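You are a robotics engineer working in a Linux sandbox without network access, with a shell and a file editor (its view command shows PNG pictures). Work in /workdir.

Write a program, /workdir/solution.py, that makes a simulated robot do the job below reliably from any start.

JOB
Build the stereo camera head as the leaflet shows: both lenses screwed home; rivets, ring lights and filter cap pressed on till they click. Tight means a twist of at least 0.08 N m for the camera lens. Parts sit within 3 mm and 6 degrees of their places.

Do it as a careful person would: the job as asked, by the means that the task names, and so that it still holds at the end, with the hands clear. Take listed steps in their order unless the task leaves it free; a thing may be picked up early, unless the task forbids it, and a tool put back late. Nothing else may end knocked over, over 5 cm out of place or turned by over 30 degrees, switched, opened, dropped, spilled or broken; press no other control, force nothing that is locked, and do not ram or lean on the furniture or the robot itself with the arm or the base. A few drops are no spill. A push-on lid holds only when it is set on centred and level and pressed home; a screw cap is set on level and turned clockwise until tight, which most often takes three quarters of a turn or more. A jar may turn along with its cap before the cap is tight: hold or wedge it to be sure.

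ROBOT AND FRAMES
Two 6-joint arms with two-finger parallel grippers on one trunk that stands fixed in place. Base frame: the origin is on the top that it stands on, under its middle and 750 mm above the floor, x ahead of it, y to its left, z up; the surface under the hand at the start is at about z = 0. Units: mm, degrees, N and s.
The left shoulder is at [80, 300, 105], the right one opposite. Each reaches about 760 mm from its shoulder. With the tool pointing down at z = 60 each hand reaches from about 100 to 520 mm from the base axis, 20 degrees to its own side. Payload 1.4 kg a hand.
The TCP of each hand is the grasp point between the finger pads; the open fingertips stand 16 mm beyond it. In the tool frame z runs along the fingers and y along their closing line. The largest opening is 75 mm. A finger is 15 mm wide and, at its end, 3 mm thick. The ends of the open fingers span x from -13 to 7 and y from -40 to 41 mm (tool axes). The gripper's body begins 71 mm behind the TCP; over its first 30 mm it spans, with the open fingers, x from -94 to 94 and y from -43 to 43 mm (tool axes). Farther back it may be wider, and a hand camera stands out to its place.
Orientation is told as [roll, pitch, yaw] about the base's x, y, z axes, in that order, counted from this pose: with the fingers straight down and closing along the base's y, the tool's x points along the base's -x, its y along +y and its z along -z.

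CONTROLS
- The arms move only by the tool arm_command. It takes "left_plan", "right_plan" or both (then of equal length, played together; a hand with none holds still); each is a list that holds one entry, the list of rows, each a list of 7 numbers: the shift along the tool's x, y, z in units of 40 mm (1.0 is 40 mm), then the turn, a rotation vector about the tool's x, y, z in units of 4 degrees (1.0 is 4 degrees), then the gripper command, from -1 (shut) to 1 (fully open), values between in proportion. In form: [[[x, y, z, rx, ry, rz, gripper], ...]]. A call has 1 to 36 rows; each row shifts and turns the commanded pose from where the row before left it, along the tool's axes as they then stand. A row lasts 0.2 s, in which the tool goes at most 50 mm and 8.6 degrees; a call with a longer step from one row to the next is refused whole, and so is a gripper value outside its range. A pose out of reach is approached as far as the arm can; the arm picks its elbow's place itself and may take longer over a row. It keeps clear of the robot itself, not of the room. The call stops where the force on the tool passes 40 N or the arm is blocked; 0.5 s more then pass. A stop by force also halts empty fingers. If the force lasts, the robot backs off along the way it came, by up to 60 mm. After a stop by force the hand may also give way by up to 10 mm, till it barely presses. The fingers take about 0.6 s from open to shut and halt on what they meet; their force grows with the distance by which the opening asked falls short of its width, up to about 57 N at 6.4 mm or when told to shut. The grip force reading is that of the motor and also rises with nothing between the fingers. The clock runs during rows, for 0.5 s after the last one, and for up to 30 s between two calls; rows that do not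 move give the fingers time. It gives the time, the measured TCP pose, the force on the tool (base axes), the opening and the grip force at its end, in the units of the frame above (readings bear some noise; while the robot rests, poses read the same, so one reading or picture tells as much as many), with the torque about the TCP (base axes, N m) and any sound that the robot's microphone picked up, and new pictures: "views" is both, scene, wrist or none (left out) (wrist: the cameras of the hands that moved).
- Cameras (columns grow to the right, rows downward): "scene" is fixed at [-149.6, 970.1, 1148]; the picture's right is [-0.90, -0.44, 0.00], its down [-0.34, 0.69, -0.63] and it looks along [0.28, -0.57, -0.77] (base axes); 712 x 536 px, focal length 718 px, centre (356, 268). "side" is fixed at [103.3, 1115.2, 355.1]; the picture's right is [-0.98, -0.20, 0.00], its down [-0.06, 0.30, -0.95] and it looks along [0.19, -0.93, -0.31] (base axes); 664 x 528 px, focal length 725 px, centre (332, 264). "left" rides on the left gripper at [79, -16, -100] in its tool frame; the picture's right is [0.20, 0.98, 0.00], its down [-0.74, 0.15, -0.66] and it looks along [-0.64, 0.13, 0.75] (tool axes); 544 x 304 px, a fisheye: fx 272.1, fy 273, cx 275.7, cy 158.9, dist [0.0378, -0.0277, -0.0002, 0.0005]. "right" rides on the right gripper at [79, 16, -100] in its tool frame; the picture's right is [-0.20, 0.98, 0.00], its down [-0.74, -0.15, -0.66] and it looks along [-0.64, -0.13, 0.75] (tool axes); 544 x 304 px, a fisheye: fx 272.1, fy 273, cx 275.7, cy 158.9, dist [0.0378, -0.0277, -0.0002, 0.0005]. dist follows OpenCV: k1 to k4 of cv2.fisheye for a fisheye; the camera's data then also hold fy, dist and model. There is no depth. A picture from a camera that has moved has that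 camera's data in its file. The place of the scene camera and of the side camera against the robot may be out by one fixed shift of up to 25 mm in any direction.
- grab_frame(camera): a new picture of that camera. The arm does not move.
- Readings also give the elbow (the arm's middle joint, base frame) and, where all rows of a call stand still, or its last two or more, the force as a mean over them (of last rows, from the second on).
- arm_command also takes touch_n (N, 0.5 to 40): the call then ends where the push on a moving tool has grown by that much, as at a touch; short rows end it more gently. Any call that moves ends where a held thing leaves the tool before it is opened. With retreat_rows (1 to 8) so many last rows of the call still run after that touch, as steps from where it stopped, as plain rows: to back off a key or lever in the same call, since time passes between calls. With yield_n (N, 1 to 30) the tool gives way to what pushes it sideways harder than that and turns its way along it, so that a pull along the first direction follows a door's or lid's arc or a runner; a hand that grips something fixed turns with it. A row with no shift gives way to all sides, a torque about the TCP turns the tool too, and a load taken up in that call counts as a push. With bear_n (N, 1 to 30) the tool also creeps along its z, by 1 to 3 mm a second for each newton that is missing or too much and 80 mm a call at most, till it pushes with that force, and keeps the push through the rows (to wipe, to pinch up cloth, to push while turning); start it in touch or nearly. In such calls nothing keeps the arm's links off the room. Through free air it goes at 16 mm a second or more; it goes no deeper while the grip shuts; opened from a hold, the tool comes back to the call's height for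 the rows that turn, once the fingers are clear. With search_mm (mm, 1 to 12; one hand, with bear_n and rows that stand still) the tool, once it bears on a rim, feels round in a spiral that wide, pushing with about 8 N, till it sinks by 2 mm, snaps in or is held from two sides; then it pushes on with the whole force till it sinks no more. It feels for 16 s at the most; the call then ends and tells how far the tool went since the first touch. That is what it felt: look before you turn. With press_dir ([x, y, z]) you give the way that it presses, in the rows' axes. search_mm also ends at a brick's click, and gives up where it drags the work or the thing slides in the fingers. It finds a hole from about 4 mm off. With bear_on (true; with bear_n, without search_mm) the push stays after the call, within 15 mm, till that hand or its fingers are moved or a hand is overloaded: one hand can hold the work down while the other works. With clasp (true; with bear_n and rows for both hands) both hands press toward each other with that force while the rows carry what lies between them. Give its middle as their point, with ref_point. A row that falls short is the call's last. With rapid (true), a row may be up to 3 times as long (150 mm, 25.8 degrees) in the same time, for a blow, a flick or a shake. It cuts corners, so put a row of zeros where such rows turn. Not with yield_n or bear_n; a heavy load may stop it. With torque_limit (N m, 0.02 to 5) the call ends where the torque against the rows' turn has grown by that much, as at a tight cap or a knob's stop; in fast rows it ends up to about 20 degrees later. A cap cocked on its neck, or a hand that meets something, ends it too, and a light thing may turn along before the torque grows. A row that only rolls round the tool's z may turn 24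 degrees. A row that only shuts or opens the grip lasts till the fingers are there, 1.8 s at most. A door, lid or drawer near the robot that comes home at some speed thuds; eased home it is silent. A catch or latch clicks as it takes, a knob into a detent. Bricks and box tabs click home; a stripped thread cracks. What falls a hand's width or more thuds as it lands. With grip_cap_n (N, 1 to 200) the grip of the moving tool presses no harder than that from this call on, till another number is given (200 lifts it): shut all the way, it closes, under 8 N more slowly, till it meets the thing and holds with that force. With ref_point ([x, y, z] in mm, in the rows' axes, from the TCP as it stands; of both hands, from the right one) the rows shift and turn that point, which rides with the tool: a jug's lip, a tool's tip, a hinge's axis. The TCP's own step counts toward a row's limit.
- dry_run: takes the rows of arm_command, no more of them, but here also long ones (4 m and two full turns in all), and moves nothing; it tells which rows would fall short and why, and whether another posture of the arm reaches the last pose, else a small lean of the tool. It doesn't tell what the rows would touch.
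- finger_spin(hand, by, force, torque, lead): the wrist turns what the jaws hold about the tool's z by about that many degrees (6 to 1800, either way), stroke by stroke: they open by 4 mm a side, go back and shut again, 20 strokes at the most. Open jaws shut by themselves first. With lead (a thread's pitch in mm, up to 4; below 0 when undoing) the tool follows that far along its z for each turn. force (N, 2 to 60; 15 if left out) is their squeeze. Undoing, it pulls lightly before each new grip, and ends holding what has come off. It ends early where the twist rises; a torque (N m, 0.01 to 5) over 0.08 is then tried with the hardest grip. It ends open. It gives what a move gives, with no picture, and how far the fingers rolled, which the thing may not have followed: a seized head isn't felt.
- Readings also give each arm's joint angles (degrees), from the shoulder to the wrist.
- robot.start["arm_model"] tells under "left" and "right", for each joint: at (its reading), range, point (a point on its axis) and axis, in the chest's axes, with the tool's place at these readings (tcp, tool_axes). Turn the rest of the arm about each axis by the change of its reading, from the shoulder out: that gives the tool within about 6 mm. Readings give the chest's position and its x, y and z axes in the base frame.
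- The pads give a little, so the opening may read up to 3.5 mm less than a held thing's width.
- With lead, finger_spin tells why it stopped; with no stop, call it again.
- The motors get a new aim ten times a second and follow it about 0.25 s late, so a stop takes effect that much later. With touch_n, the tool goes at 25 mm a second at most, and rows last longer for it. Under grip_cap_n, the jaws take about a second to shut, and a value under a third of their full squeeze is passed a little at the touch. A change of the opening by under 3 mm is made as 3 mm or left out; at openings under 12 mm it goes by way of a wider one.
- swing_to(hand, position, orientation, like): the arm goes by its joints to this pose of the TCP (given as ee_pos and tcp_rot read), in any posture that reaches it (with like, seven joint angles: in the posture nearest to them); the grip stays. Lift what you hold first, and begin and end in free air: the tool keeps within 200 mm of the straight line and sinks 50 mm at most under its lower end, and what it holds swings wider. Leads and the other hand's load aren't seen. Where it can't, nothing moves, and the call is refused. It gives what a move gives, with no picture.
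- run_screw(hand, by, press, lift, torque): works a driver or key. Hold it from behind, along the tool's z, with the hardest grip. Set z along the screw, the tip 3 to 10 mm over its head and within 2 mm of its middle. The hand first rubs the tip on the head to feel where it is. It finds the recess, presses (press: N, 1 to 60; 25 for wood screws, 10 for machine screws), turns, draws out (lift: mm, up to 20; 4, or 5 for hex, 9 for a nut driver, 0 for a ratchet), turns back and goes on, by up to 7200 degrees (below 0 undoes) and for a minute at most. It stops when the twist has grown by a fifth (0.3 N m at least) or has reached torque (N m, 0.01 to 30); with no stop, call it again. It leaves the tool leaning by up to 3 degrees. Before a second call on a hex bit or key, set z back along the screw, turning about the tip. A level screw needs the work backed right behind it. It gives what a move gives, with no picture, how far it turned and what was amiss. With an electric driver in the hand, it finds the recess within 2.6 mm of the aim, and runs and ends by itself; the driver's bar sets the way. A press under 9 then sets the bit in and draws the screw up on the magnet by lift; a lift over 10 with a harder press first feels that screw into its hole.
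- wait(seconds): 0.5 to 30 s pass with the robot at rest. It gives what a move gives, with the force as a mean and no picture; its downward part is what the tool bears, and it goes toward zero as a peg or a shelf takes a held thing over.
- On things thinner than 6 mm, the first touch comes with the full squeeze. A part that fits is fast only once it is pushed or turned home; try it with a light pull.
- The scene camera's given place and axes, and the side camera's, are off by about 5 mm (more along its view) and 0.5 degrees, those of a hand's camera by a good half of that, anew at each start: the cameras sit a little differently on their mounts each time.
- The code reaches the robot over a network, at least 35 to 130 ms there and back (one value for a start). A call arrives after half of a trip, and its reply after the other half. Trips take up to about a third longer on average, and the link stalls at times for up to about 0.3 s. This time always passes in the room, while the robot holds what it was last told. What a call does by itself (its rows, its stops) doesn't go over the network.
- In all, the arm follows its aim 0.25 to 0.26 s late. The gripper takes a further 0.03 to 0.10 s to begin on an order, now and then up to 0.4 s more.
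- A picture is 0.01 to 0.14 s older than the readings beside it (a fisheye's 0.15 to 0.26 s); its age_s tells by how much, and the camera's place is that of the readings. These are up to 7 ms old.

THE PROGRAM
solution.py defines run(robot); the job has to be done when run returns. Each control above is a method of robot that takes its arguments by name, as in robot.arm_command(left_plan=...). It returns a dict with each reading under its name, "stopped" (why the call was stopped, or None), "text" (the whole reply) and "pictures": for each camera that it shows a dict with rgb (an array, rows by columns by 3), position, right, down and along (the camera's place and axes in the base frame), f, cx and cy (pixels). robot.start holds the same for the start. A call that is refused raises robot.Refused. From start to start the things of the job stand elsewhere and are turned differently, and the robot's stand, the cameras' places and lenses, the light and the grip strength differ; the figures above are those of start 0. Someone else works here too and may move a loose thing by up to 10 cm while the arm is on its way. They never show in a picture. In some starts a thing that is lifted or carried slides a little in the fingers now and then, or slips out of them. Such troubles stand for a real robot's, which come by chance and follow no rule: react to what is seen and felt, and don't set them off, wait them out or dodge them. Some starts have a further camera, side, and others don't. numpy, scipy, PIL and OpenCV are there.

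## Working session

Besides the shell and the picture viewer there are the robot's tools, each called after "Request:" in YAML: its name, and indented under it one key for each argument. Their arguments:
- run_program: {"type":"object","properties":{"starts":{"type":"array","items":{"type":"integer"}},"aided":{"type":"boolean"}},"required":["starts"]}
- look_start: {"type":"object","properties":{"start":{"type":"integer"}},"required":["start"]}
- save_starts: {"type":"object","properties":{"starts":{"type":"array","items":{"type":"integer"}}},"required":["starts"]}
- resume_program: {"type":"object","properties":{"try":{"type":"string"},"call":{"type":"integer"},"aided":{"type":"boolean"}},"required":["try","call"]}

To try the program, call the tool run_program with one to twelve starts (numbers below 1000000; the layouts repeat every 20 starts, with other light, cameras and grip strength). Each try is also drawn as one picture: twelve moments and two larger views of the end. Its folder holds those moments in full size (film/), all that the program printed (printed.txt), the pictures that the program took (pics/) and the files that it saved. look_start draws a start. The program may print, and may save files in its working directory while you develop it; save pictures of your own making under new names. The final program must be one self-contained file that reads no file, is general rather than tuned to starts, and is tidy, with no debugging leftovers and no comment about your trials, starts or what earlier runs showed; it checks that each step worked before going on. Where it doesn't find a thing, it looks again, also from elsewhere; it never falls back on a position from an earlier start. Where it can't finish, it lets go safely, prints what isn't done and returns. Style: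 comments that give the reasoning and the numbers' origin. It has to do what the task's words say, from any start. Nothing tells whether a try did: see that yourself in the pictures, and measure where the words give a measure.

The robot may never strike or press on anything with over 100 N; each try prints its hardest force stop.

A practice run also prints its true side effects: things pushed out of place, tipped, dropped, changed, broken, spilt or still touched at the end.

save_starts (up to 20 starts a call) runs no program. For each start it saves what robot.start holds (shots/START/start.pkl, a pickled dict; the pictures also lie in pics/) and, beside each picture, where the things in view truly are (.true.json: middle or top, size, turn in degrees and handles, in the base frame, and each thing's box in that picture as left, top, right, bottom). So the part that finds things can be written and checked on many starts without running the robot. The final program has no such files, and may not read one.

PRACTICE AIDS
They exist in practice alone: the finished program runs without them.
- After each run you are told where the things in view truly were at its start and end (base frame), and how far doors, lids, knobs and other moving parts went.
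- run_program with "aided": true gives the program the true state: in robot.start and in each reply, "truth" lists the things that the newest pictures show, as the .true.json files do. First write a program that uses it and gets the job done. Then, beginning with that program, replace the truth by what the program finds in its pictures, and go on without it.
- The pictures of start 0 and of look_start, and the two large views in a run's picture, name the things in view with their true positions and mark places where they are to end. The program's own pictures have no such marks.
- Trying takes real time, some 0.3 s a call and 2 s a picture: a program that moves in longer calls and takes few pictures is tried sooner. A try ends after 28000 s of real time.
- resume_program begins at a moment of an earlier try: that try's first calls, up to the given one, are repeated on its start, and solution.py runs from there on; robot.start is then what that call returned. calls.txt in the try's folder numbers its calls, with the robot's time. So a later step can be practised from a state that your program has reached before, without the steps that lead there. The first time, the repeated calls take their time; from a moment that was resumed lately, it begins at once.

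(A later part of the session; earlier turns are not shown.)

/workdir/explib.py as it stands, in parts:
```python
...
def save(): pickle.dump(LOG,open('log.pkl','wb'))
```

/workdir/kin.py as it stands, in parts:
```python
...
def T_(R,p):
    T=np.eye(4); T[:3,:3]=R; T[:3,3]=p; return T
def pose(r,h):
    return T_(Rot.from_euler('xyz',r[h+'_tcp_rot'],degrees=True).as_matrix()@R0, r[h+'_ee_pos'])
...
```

```bash
cd /workdir; head -42 runs/004_start4/printed.txt | cut -c1-260; ls runs/004_start4/pics/*.png | xargs -n1 basename | tr '\n' ' '
cat > mont.py <<'EOF'
import sys,glob,os
from PIL import Image,ImageDraw
import numpy as np
def mont(files,out,cols=3,scale=1.0,crop=None,gamma=1.0,rot=False):
    ims=[]
    for f in files:
        im=Image.open(f).convert('RGB') if isinstance(f,str) else Image.fromarray(f)
        if crop: im=im.crop(crop)
        if gamma!=1: im=Image.fromarray((255*(np.asarray(im)/255.)**gamma).astype(np.uint8))
        if rot: im=im.rotate(180)
        im=im.resize((int(im.width*scale),int(im.height*scale)),Image.BICUBIC)
        if isinstance(f,str): ImageDraw.Draw(im).text((3,3),os.path.basename(f)[:-4],fill=(255,255,0))
        ims.append(im)
    w=max(i.width for i in ims);h=max(i.height for i in ims)
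    W=Image.new('RGB',(w*cols,h*((len(ims)+cols-1)//cols)))
    for k,im in enumerate(ims): W.paste(im,((k%cols)*w,(k//cols)*h))
    W.save(out)
EOF
python3 -c "
from mont import *
f=sorted(glob.glob('runs/004_start4/pics/*_left.png'))[1:]
mont(f,'tmp/a.png',4,0.8,gamma=0.7)"
```

```text
mounts 1.4 p [250.  496.4  73.9] dp [0.  1.4 3.9] dq [-0.04 -0.44 -0.43  0.4   0.25 -0.24] F [-0.3, 0.4, 1.3] w 75.0 0.1  
mounts 2.4 p [261.2 501.1  55.9] dp [-0.8  1.1  3.9] dq [-0.11 -0.52 -0.3   0.49  0.25 -0.21] F [-0.1, -0.1, 0.3] w 75.0 0.0  
proj 3.8 p [255.8 589.5  69.1] dp [0.8 0.5 1.1] dq [ 0.1  -0.15 -0.06 -0.16  0.18  0.4 ] F [-0.3, -1.0, -0.8] w 75.0 0.0  
board 5.0 p [308.3 562.3  63.4] dp [-1.7  2.3  1.4] dq [-0.38 -0.31  0.1  -0.08  0.01 -0.78] F [-0.6, 0.0, 0.4] w 75.0 0.1  
board 6.2 p [334.  501.9  57.4] dp [-1.   1.9 -4.6] dq [-0.29  1.21 -0.52  0.39 -0.02 -0.69] F [1.3, 0.3, -0.9] w 75.0 0.0  
plate 7.6 p [398.5 530.4  63.4] dp [-1.5  2.4  1.4] dq [-0.36 -0.58  0.59 -0.46 -0.04 -0.56] F [-3.2, -0.5, -0.3] w 75.0 0.0  
plate 10.8 p [385.8 517.5  59.5] dp [ 0.8 -2.5 -5.5] dq [ 0.37  1.35 -0.74  0.67 -0.06 -0.43] F [0.4, -0.1, -0.1] w 75.0 0.1  
board 12.2 p [300.3 497.7  61.8] dp [ 0.3 -2.3 -3.2] dq [ 0.27  0.61  0.06  0.19 -0.01  0.57] F [1.2, 0.3, 1.1] w 75.0 0.1  
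mount 13.5 p [251.8 560.2  67.8] dp [ 1.8  0.2 -0.2] dq [ 0.25 -0.22  0.27 -0.54  0.11  0.45] F [-0.6, -0.6, -0.9] w 75.0 0.0  
mount side 16.3 p [260.2 531.3  78.5] dp [ 0.2  1.3 -1.5] dq [ 0.08  0.72 -0.45  0.13  0.53  0.71] F [1.0, 0.4, 0.3] w 75.0 0.1  
via 18.1 p [251.6 399.1 106.4] dp [ 1.6 -0.9 -3.6] dq [-0.03 -0.17  0.86 -1.17 -0.65 -0.43] F [-0.4, 0.6, -0.6] w 75.0 0.0  
housing 19.9 p [235.2 246.7 108. ] dp [ 5.2 -3.3 -2. ] dq [ 0.08  0.41 -0.   -1.39 -0.7  -0.33] F [0.9, 0.3, 0.5] w 75.0 0.1  
housing 21.1 p [201.8 248.6  66.3] dp [ 1.8 -1.4  2.3] dq [-0.26  0.93 -1.08  0.69 -0.4   0.44] F [1.1, -0.7, 0.8] w 75.0 0.1  
housing 22.3 p [245.5 245.5  62.9] dp [-4.5 -0.5 -1.1] dq [ 0.18  0.17  0.31  0.59 -0.25  0.38] F [-0.7, 0.6, -1.5] w 75.0 0.1  
housing 23.5 p [293.1 240.8  62.6] dp [-6.9  0.8 -1.4] dq [-0.02 -0.1   0.71  0.77 -0.25  0.18] F [-1.4, -0.1, -0.4] w 75.0 0.0  
STOP stopped in row 4 (left hand): the force on the tool passed its limit at 40 N (the readings are from after the stop); the commanded pose is now the measured one
housing 24.7 p [260.6 247.3  44.6] dp [30.6 -2.7 14.6] dq [-1.4   5.9  -8.91  3.37 -0.34 -1.3 ] F [-1.5, -0.3, 1.9] w 38.0 0.0 stopped in row 4 (left hand): the force on the tool passed its limit at 40 N (the readings are from after the stop); the commanded po
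up 25.9 p [272.2 244.9  75.8] dp [32.2 -3.1 11.8] dq [-1.32  6.44 -8.7   2.23 -0.3  -1.12] F [-1.4, -0.9, -1.0] w 38.0 0.1  
housing side 27.5 p [281.8 244.5  84.3] dp [31.8 -3.5 14.3] dq [-2.2   8.41 -7.89  0.09 -1.52 -1.97] F [1.2, -0.6, 0.8] w 75.0 0.1  
housing 30.9 p [292.5 217.9  83. ] dp [31.5 -2.1 13. ] dq [-3.72  5.63 -8.39  2.69 -0.76 -3.22] F [-1.1, 1.1, -0.5] w 75.0 0.0  
housing 32.1 p [247.4 213.2  77.6] dp [37.4 -6.8 13.6] dq [-5.25  6.81 -8.57  1.42 -0.86 -5.65] F [-0.2, -1.1, 0.4] w 75.0 0.1  
end 35.5 p [281.2 295.1 132. ] dp [31.2 -4.9 12. ] dq [ 1.12  6.8  -8.92  2.12 -0.1   0.32] F [-1.1, -0.8, -1.5] w 75.0 0.0  
tray 37.1 p [ 298.4 -199.4  110.1] dp [-1.6  0.6  0.1] dq [ 0.06  0.5  -0.42  0.77 -0.3  -0.04] F [0.0, 0.3, 0.4] w 75.0 0.0  
rivets 38.3 p [ 264.5 -190.2   56.6] dp [-0.5 -0.2  0.6] dq [-0.2   0.64 -0.64  0.83 -0.36 -0.3 ] F [1.4, 0.3, 0.5] w 75.0 0.0  
rivets 39.5 p [ 279.5 -239.3   56. ] dp [-5.5  0.7  0. ] dq [ 0.26 -0.29  0.47  0.69 -0.2   0.36] F [-0.7, 0.6, -0.8] w 75.0 0.1  
lens 40.8 p [ 351.6 -166.    61.2] dp [ 1.6 -1.   3.2] dq [-0.42 -0.45 -0.2   0.05 -0.41 -0.52] F [-0.9, 0.2, -0.1] w 75.0 0.0  
cap 42.2 p [ 349.9 -247.1   55.6] dp [-0.1  2.9 -0.4] dq [ 0.35  0.9  -0.91  0.89 -0.24  0.54] F [1.5, -0.4, -0.1] w 75.0 0.0  
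ring 43.6 p [ 418.4 -236.5   43. ] dp [-1.6  1.5  3. ] dq [ 0.15 -1.07  0.88 -0.45 -0.2   0.25] F [-1.5, 0.9, 0.2] w 75.0 0.0  
up 44.6 p [ 401.6 -237.5   56.4] dp [ 1.6  0.5 -3.6] dq [-0.05  0.67 -0.14 -0.37 -0.23 -0.15] F [1.4, 0.5, -0.1] w 75.0 0.0  
side 46.4 p [ 349.6 -199.5   69.3] dp [-0.4  0.5 -0.7] dq [-0.03  0.53 -0.51  0.61 -0.34 -0.26] F [1.2, 0.3, -0.1] w 75.0 0.1  
side 47.8 p [ 274.3 -195.9   63.8] dp [4.3 4.1 1.8] dq [ 0.14  0.91 -0.82 -0.57 -0.24 -0.  ] F [0.5, 0.7, -0.1] w 75.0 0.1  
tray 49.6 p [ 299.7 -198.9  110.1] dp [-0.3  1.1  0.1] dq [ 0.48 -0.51  0.42 -0.47  0.52  0.68] F [-0.5, -0.3, -0.5] w 75.0 0.1  
swing 50.5 p [ 250.  -250.   101.2] dp [0.  0.  1.2] dq [ 0.36  0.58 -0.67  0.74  0.55  0.46] F [1.0, -0.6, 1.1] w 75.0 0.0  
clock: 50.5
left_ee_pos: [281.9, 295.2, 132.4]
left_tcp_rot: [-0.1, -0.1, -0.7]
left_contact_force: [-0.6, -0.2, 0.2]
left_ft_torque: [0.0, -0.05, -0.04]
left_grip_width: 75.0
left_gripper_force: 0.1
left_joint angles: [1.1, -1.5, 0.0, 104.4, 77.0, 89.9, 0.4]
left_elbow: [72.9, 299.9, 368.9]
000_left.png 000_right.png 000_scene.png 000_side.png 001_left.png 002_left.png 003_left.png 004_left.png 005_left.png 007_left.png 008_left.png 009_left.png 011_left.png 012_left.png 015_left.png 016_left.png 017_left.png 018_left.png 020_left.png 022_left.png 023_left.png 025_left.png 027_right.png 029_right.png 030_right.png 031_right.png 032_right.png 034_right.png 036_right.png 037_right.png 
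```

View /workdir/tmp/a.png

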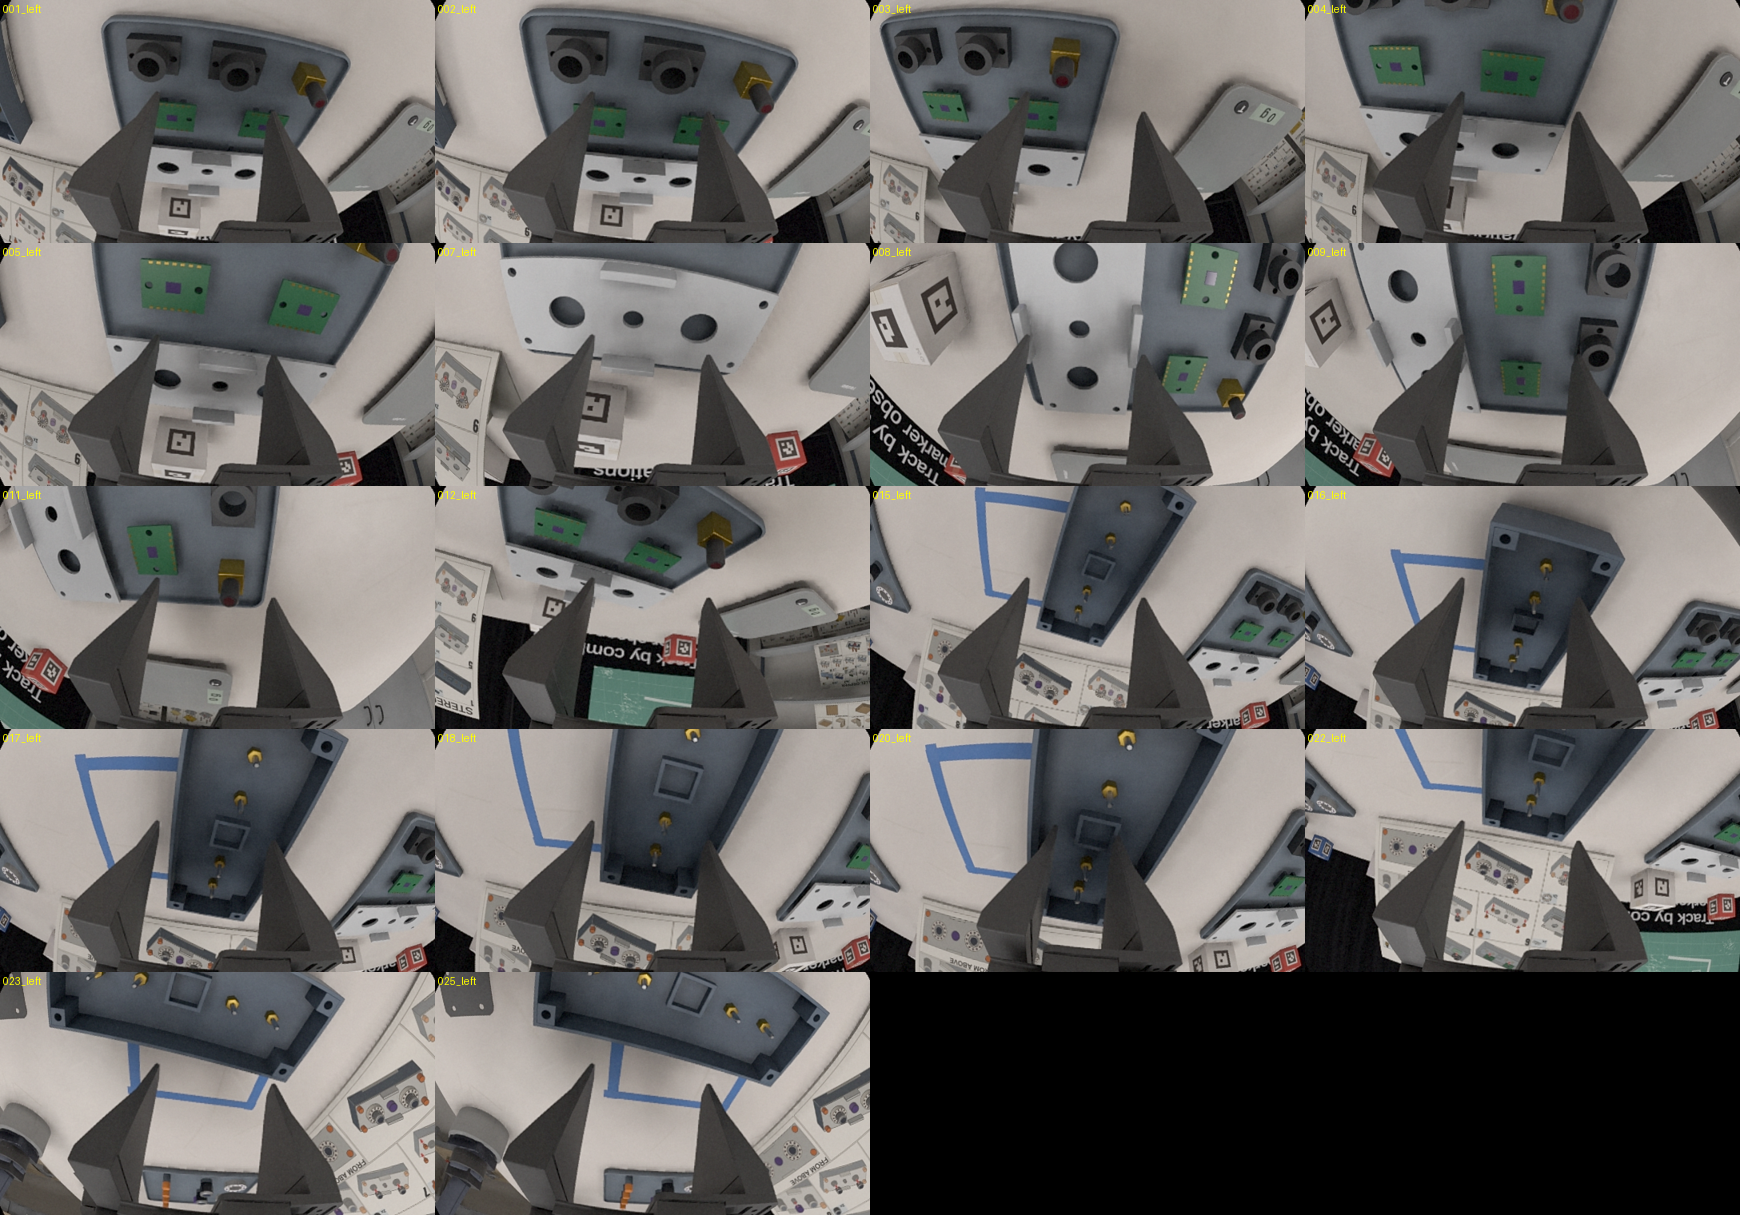

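```bash
cd /workdir; python3 -c "
from mont import *
P='runs/004_start4/pics/'
def c(n,box,s=4): 
    im=Image.open(P+n+'.png').convert('RGB').crop(box); im=Image.fromarray((255*(np.asarray(im)/255.)**0.65).astype(np.uint8)); return np.asarray(im.resize((im.width*s,im.height*s),Image.BICUBIC))
mont([c('020_left',(180,0,400,250)),c('016_left',(200,10,420,260)),c('025_left',(200,0,420,150)),c('002_left',(220,20,440,200))],'tmp/a.png',2,0.9)
f=sorted(glob.glob('runs/004_start4/pics/*_right.png'))[1:]
mont(f,'tmp/b.png',3,1,gamma=0.7)"
```

```text
(no output)
```

View /workdir/tmp/a.png

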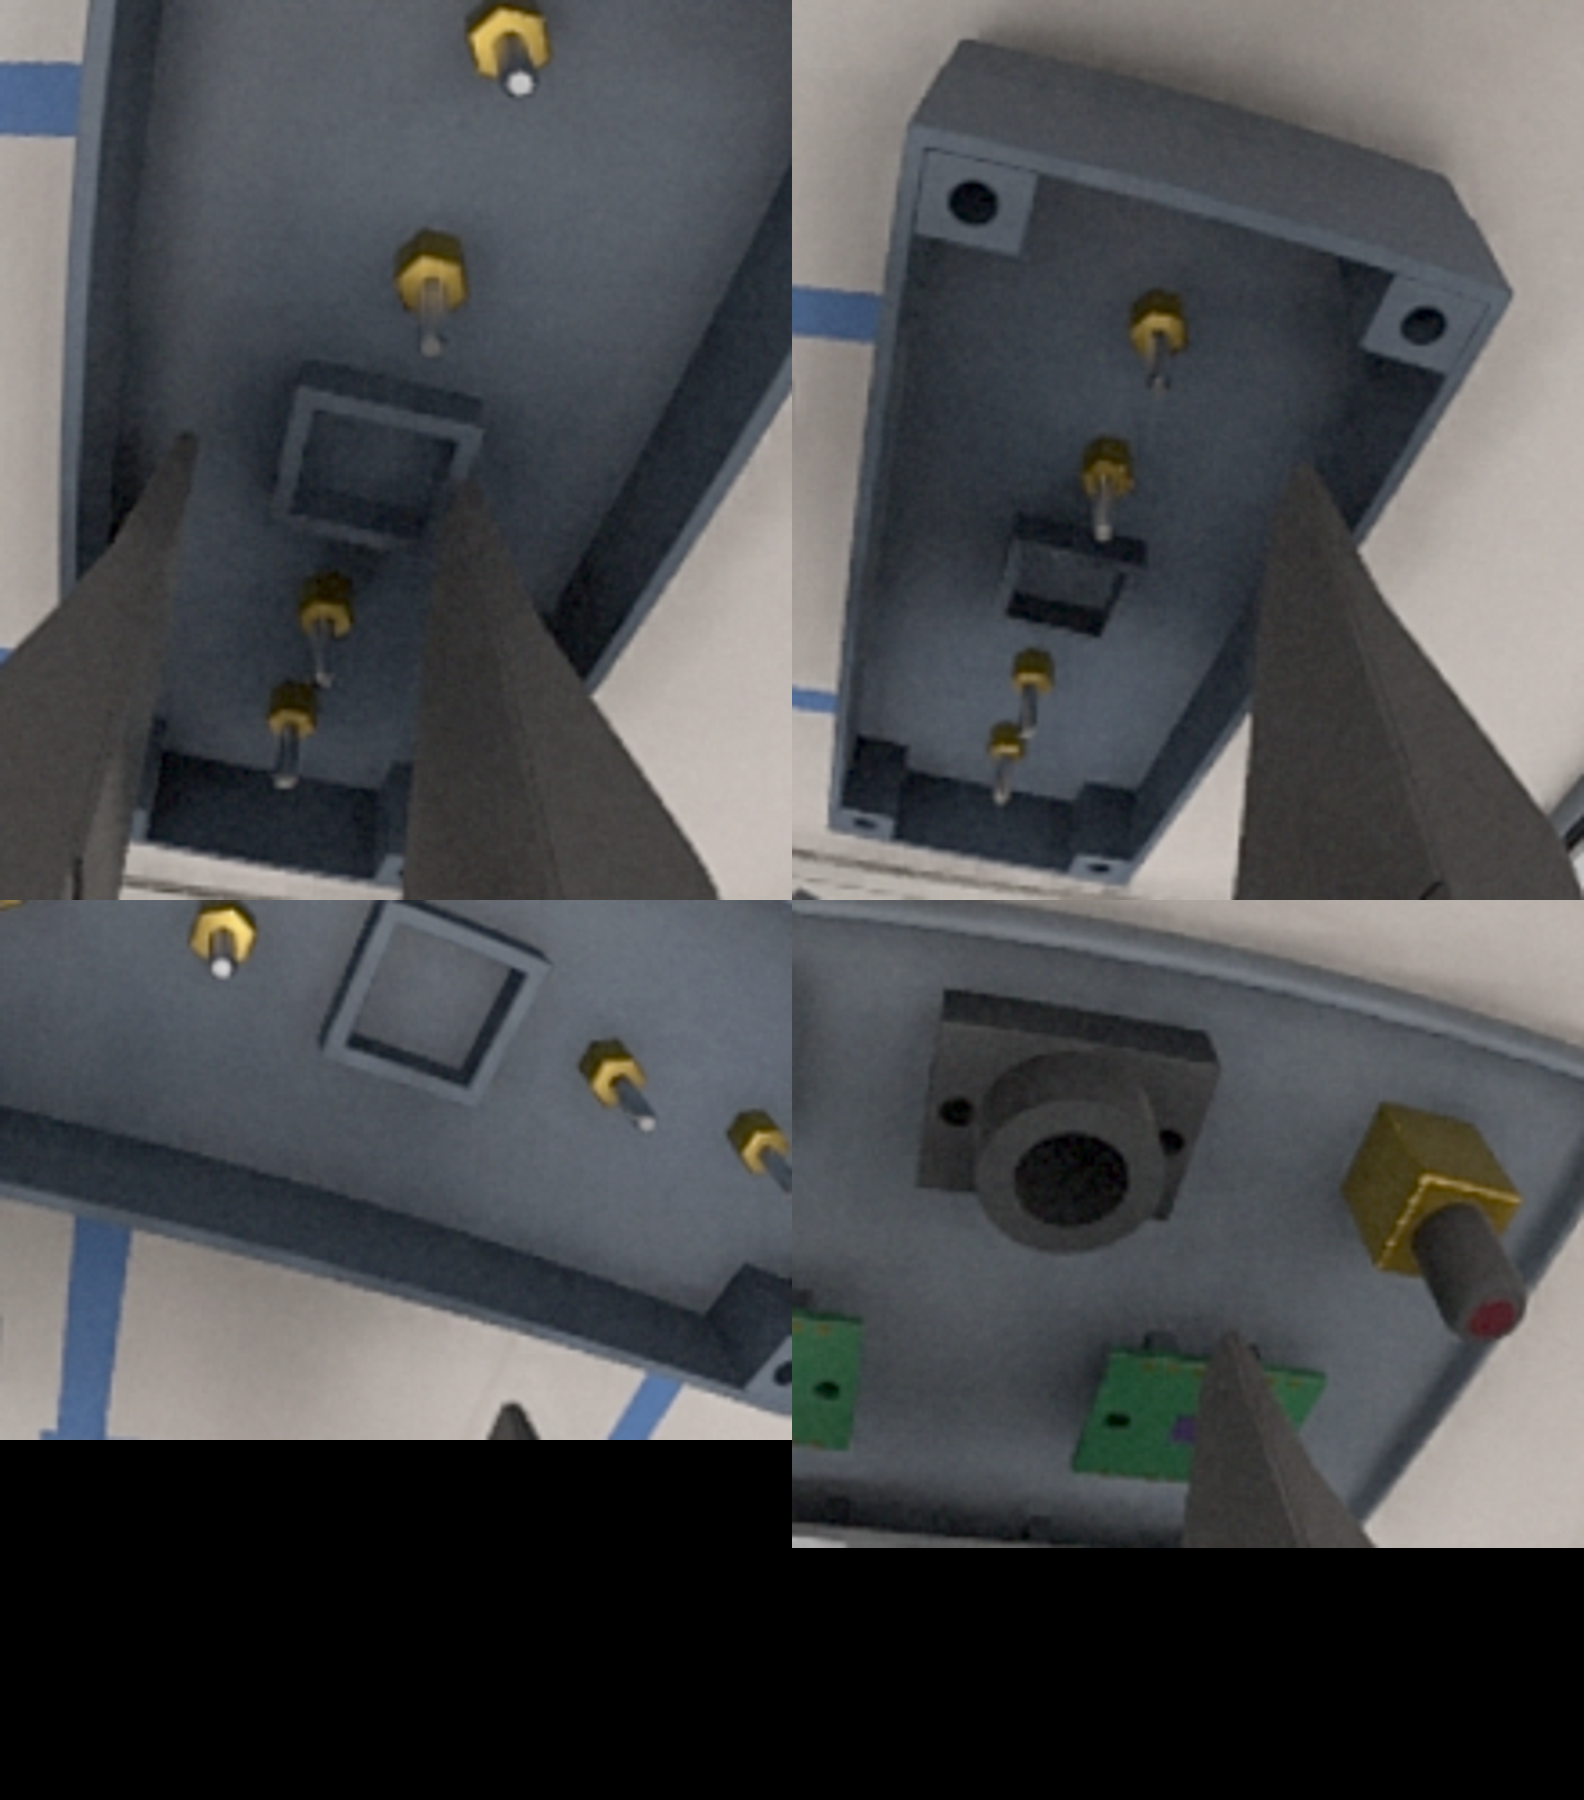

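View /workdir/tmp/b.png

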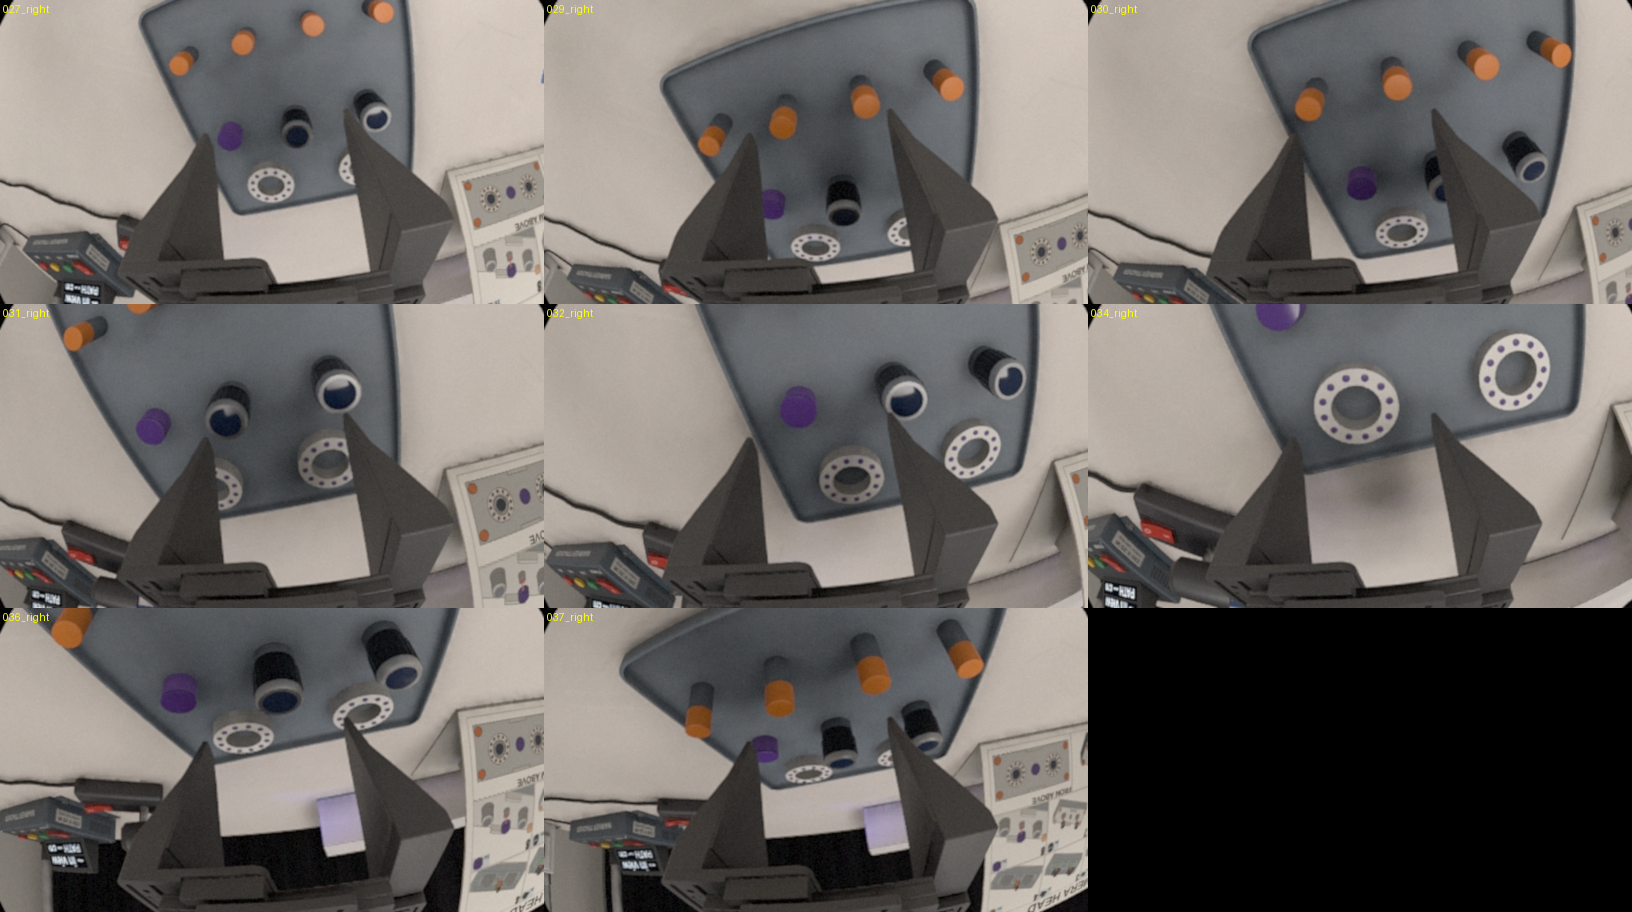

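```bash
cd /workdir; mkdir -p src dev; cat > src/a_geom.py <<'EOF'
import math

import cv2
import numpy as np
from scipy.spatial import ConvexHull
from scipy.spatial.transform import Rotation

# ---------------------------------------------------------------------------------------------
# Poses are 4 x 4 matrices in mm. A "twist" is a shift in mm and a turn in degrees.
# ---------------------------------------------------------------------------------------------

FINGERS_DOWN = np.diag([-1.0, 1.0, -1.0])   # the tool's axes at roll = pitch = yaw = 0
UP = np.array([0.0, 0.0, 1.0])


def turn(vector):
    """Rotation matrix of a rotation vector in degrees."""
    return cv2.Rodrigues(np.radians(np.asarray(vector, float)))[0]


def turn_of(R):
    """Rotation vector in degrees of a rotation matrix."""
    return np.degrees(Rotation.from_matrix(R).as_rotvec())


def frame(p=(0, 0, 0), R=np.eye(3)):
    T = np.eye(4)
    T[:3, :3], T[:3, 3] = R, p
    return T


def flat(x=0.0, y=0.0, z=0.0, yaw=0.0):
    return frame((x, y, z), turn((0, 0, yaw)))


def inv(T):
    return frame(-T[:3, :3].T @ T[:3, 3], T[:3, :3].T)


def apply(T, points):
    return np.asarray(points, float) @ T[:3, :3].T + T[:3, 3]


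def moved(T, twist):
    """T shifted along and turned about the outer frame's axes, round its own origin."""
    return frame(T[:3, 3] + twist[:3], turn(twist[3:]) @ T[:3, :3])


def gap(A, B):
    """The twist that takes A to B."""
    return np.r_[B[:3, 3] - A[:3, 3], turn_of(B[:3, :3] @ A[:3, :3].T)]


def raised(T, dz):
    return frame(T[:3, 3] + dz * UP, T[:3, :3])


def wrap(angle, period=360.0):
    return (angle + period / 2) % period - period / 2


def yaw_of(T):
    """Heading of a thing or of the tool; the y axis serves for both."""
    return math.degrees(math.atan2(-T[0, 1], T[1, 1]))


def tilt_of(T):
    return math.degrees(math.acos(np.clip(T[2, 2], -1, 1)))


def norm(v):
    return float(np.linalg.norm(v))


def tool_down(p, yaw, pitch=0.0):
    """Tool pose with the fingers down; a pitch below 0 swings them away from the camera."""
    return frame(p, turn((0, 0, yaw)) @ turn((0, pitch, 0)) @ FINGERS_DOWN)
EOF
cat > src/b_shape.py <<'EOF'


# ---------------------------------------------------------------------------------------------
# Shapes. Every part is a stack of upright prisms with holes; the fingers are convex hulls.
# ---------------------------------------------------------------------------------------------

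class Circle:
    def __init__(self, diameter, x=0.0, y=0.0):
        self.r, self.c = diameter / 2, np.array([x, y], float)

    def span(self, o, d):
        """From where to where the rays o + t d run inside."""
        o, d = o[:2] - self.c, d[:, :2]
        a, b = (d * d).sum(1) + 1e-12, d @ o
        half = np.sqrt(np.maximum(b * b - a * (o @ o - self.r ** 2), 0))
        return (-b - half) / a, (-b + half) / a

    def rim(self, z):
        """The outline at a height as short straight pieces (start, end)."""
        n = 8 if self.r < 5 else 16 if self.r < 16 else 24
        a = np.arange(n + 1) * 2 * np.pi / n
        return [("arc", self.c, self.r, z, a[i], a[i + 1]) for i in range(n)]

    def uprights(self, eye):
        """Where the side's outline runs as seen from the eye."""
        v = eye[:2] - self.c
        if norm(v) < 1.05 * self.r:
            return []
        a, b = math.atan2(v[1], v[0]), math.acos(self.r / norm(v))
        return [self.c + self.r * np.array([math.cos(a + s), math.sin(a + s)]) for s in (b, -b)]


class Rectangle:
    def __init__(self, length, width, x=0.0, y=0.0):
        self.h, self.c = np.array([length, width]) / 2, np.array([x, y], float)
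        self.corners = self.c + self.h * np.array([[1, 1], [-1, 1], [-1, -1], [1, -1]])

    def span(self, o, d):
        d = np.where(np.abs(d[:, :2]) < 1e-9, 1e-9, d[:, :2])
        a, b = (self.c - self.h - o[:2]) / d, (self.c + self.h - o[:2]) / d
        return np.minimum(a, b).max(1), np.maximum(a, b).min(1)

    def rim(self, z):
        return [("line", np.r_[self.corners[i - 1], z], np.r_[self.corners[i], z]) for i in range(4)]

    def uprights(self, eye):
        return list(self.corners)
EOF
python3 - <<'EOF'
import pickle,numpy as np,sys
sys.path.insert(0,'/workdir')
from kin import *
np.set_printoptions(precision=3,suppress=True,linewidth=200)
for s in range(20):
    st=pickle.load(open(f'/workdir/shots/{s}/start.pkl','rb'))
    for h in ('left','right'):
        p=st['pictures'][h]; C=T_(np.c_[p['right'],p['down'],p['along']],p['position'])
        X=np.linalg.inv(pose(st,h))@C
        if s<6: print(s,h,X[:3,3],X[:3,2],X[:3,0],p['f'],p['fy'],p['cx'],p['cy'],p['dist'],p['rgb'].shape)
        elif h=='left': print(s,X[:3,3],p['f'],p['cx'],p['cy'],p['rgb'].shape, st['pictures']['scene']['f'])
EOF
python3 -c "
from mont import *
mont([f'shots/{s}/pics/000_right.png' for s in range(20)],'tmp/a.png',5,0.62)"
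```

```text
0 left [  79.333  -15.679 -100.453] [-0.643  0.132  0.755] [0.203 0.979 0.002] 272.1 273.0 275.7 158.9 [ 0.038 -0.028 -0.     0.001] (304, 544, 3)
0 right [ 79.441  16.864 -99.395] [-0.644 -0.134  0.753] [-0.203  0.979  0.001] 272.1 273.0 275.7 158.9 [ 0.038 -0.028 -0.     0.001] (304, 544, 3)
1 left [  79.106  -17.037 -100.425] [-0.642  0.133  0.755] [ 0.203  0.979 -0.   ] 272.1 273.0 275.7 158.9 [ 0.038 -0.028 -0.     0.001] (304, 544, 3)
1 right [ 78.872  15.805 -99.179] [-0.643 -0.134  0.755] [-0.204  0.979 -0.   ] 272.1 273.0 275.7 158.9 [ 0.038 -0.028 -0.     0.001] (304, 544, 3)
2 left [  79.333  -15.58  -100.554] [-0.642  0.132  0.756] [0.203 0.979 0.001] 272.1 273.0 275.7 158.9 [ 0.038 -0.028 -0.     0.001] (304, 544, 3)
2 right [ 80.306  16.785 -98.716] [-0.642 -0.133  0.755] [-0.202  0.979  0.001] 272.1 273.0 275.7 158.9 [ 0.038 -0.028 -0.     0.001] (304, 544, 3)
3 left [  78.188  -17.296 -100.583] [-0.644  0.133  0.754] [0.202 0.979 0.   ] 272.1 273.0 275.7 158.9 [ 0.038 -0.028 -0.     0.001] (304, 544, 3)
3 right [ 77.899  15.921 -99.243] [-0.644 -0.133  0.754] [-0.203  0.979 -0.   ] 272.1 273.0 275.7 158.9 [ 0.038 -0.028 -0.     0.001] (304, 544, 3)
4 left [  78.107  -16.804 -100.658] [-0.644  0.133  0.754] [ 0.203  0.979 -0.   ] 272.1 273.0 275.7 158.9 [ 0.038 -0.028 -0.     0.001] (304, 544, 3)
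4 right [ 77.747  16.004 -99.231] [-0.643 -0.133  0.754] [-0.202  0.979 -0.   ] 272.1 273.0 275.7 158.9 [ 0.038 -0.028 -0.     0.001] (304, 544, 3)
5 left [  79.386  -15.912 -100.999] [-0.643  0.133  0.754] [0.203 0.979 0.001] 272.1 273.0 275.7 158.9 [ 0.038 -0.028 -0.     0.001] (304, 544, 3)
5 right [ 79.488  16.673 -99.384] [-0.643 -0.134  0.754] [-0.204  0.979  0.   ] 272.1 273.0 275.7 158.9 [ 0.038 -0.028 -0.     0.001] (304, 544, 3)
6 [  77.888  -16.692 -100.7  ] 272.1 275.7 158.9 (304, 544, 3) 736.3
7 [  79.378  -15.925 -100.173] 272.1 275.7 158.9 (304, 544, 3) 589.7
8 [  79.278  -15.792 -100.538] 272.1 275.7 158.9 (304, 544, 3) 493.0
9 [  78.252  -15.857 -100.614] 272.1 275.7 158.9 (304, 544, 3) 723.8
10 [  78.352  -15.653 -100.469] 272.1 275.7 158.9 (304, 544, 3) 579.4
11 [  78.652  -15.331 -100.646] 272.1 275.7 158.9 (304, 544, 3) 596.9
12 [  77.932  -15.723 -100.822] 272.1 275.7 158.9 (304, 544, 3) 615.4
13 [  77.656  -16.497 -100.701] 272.1 275.7 158.9 (304, 544, 3) 552.7
14 [  78.993  -16.86  -100.644] 272.1 275.7 158.9 (304, 544, 3) 736.3
15 [  78.3    -15.971 -100.675] 272.1 275.7 158.9 (304, 544, 3) 596.2
16 [  78.75   -15.614 -100.38 ] 272.1 275.7 158.9 (304, 544, 3) 736.3
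17 [  79.176  -15.904 -100.45 ] 272.1 275.7 158.9 (304, 544, 3) 622.1
18 [  78.104  -16.045 -100.674] 272.1 275.7 158.9 (304, 544, 3) 625.2
19 [  78.123  -16.854 -100.782] 272.1 275.7 158.9 (304, 544, 3) 736.3
```

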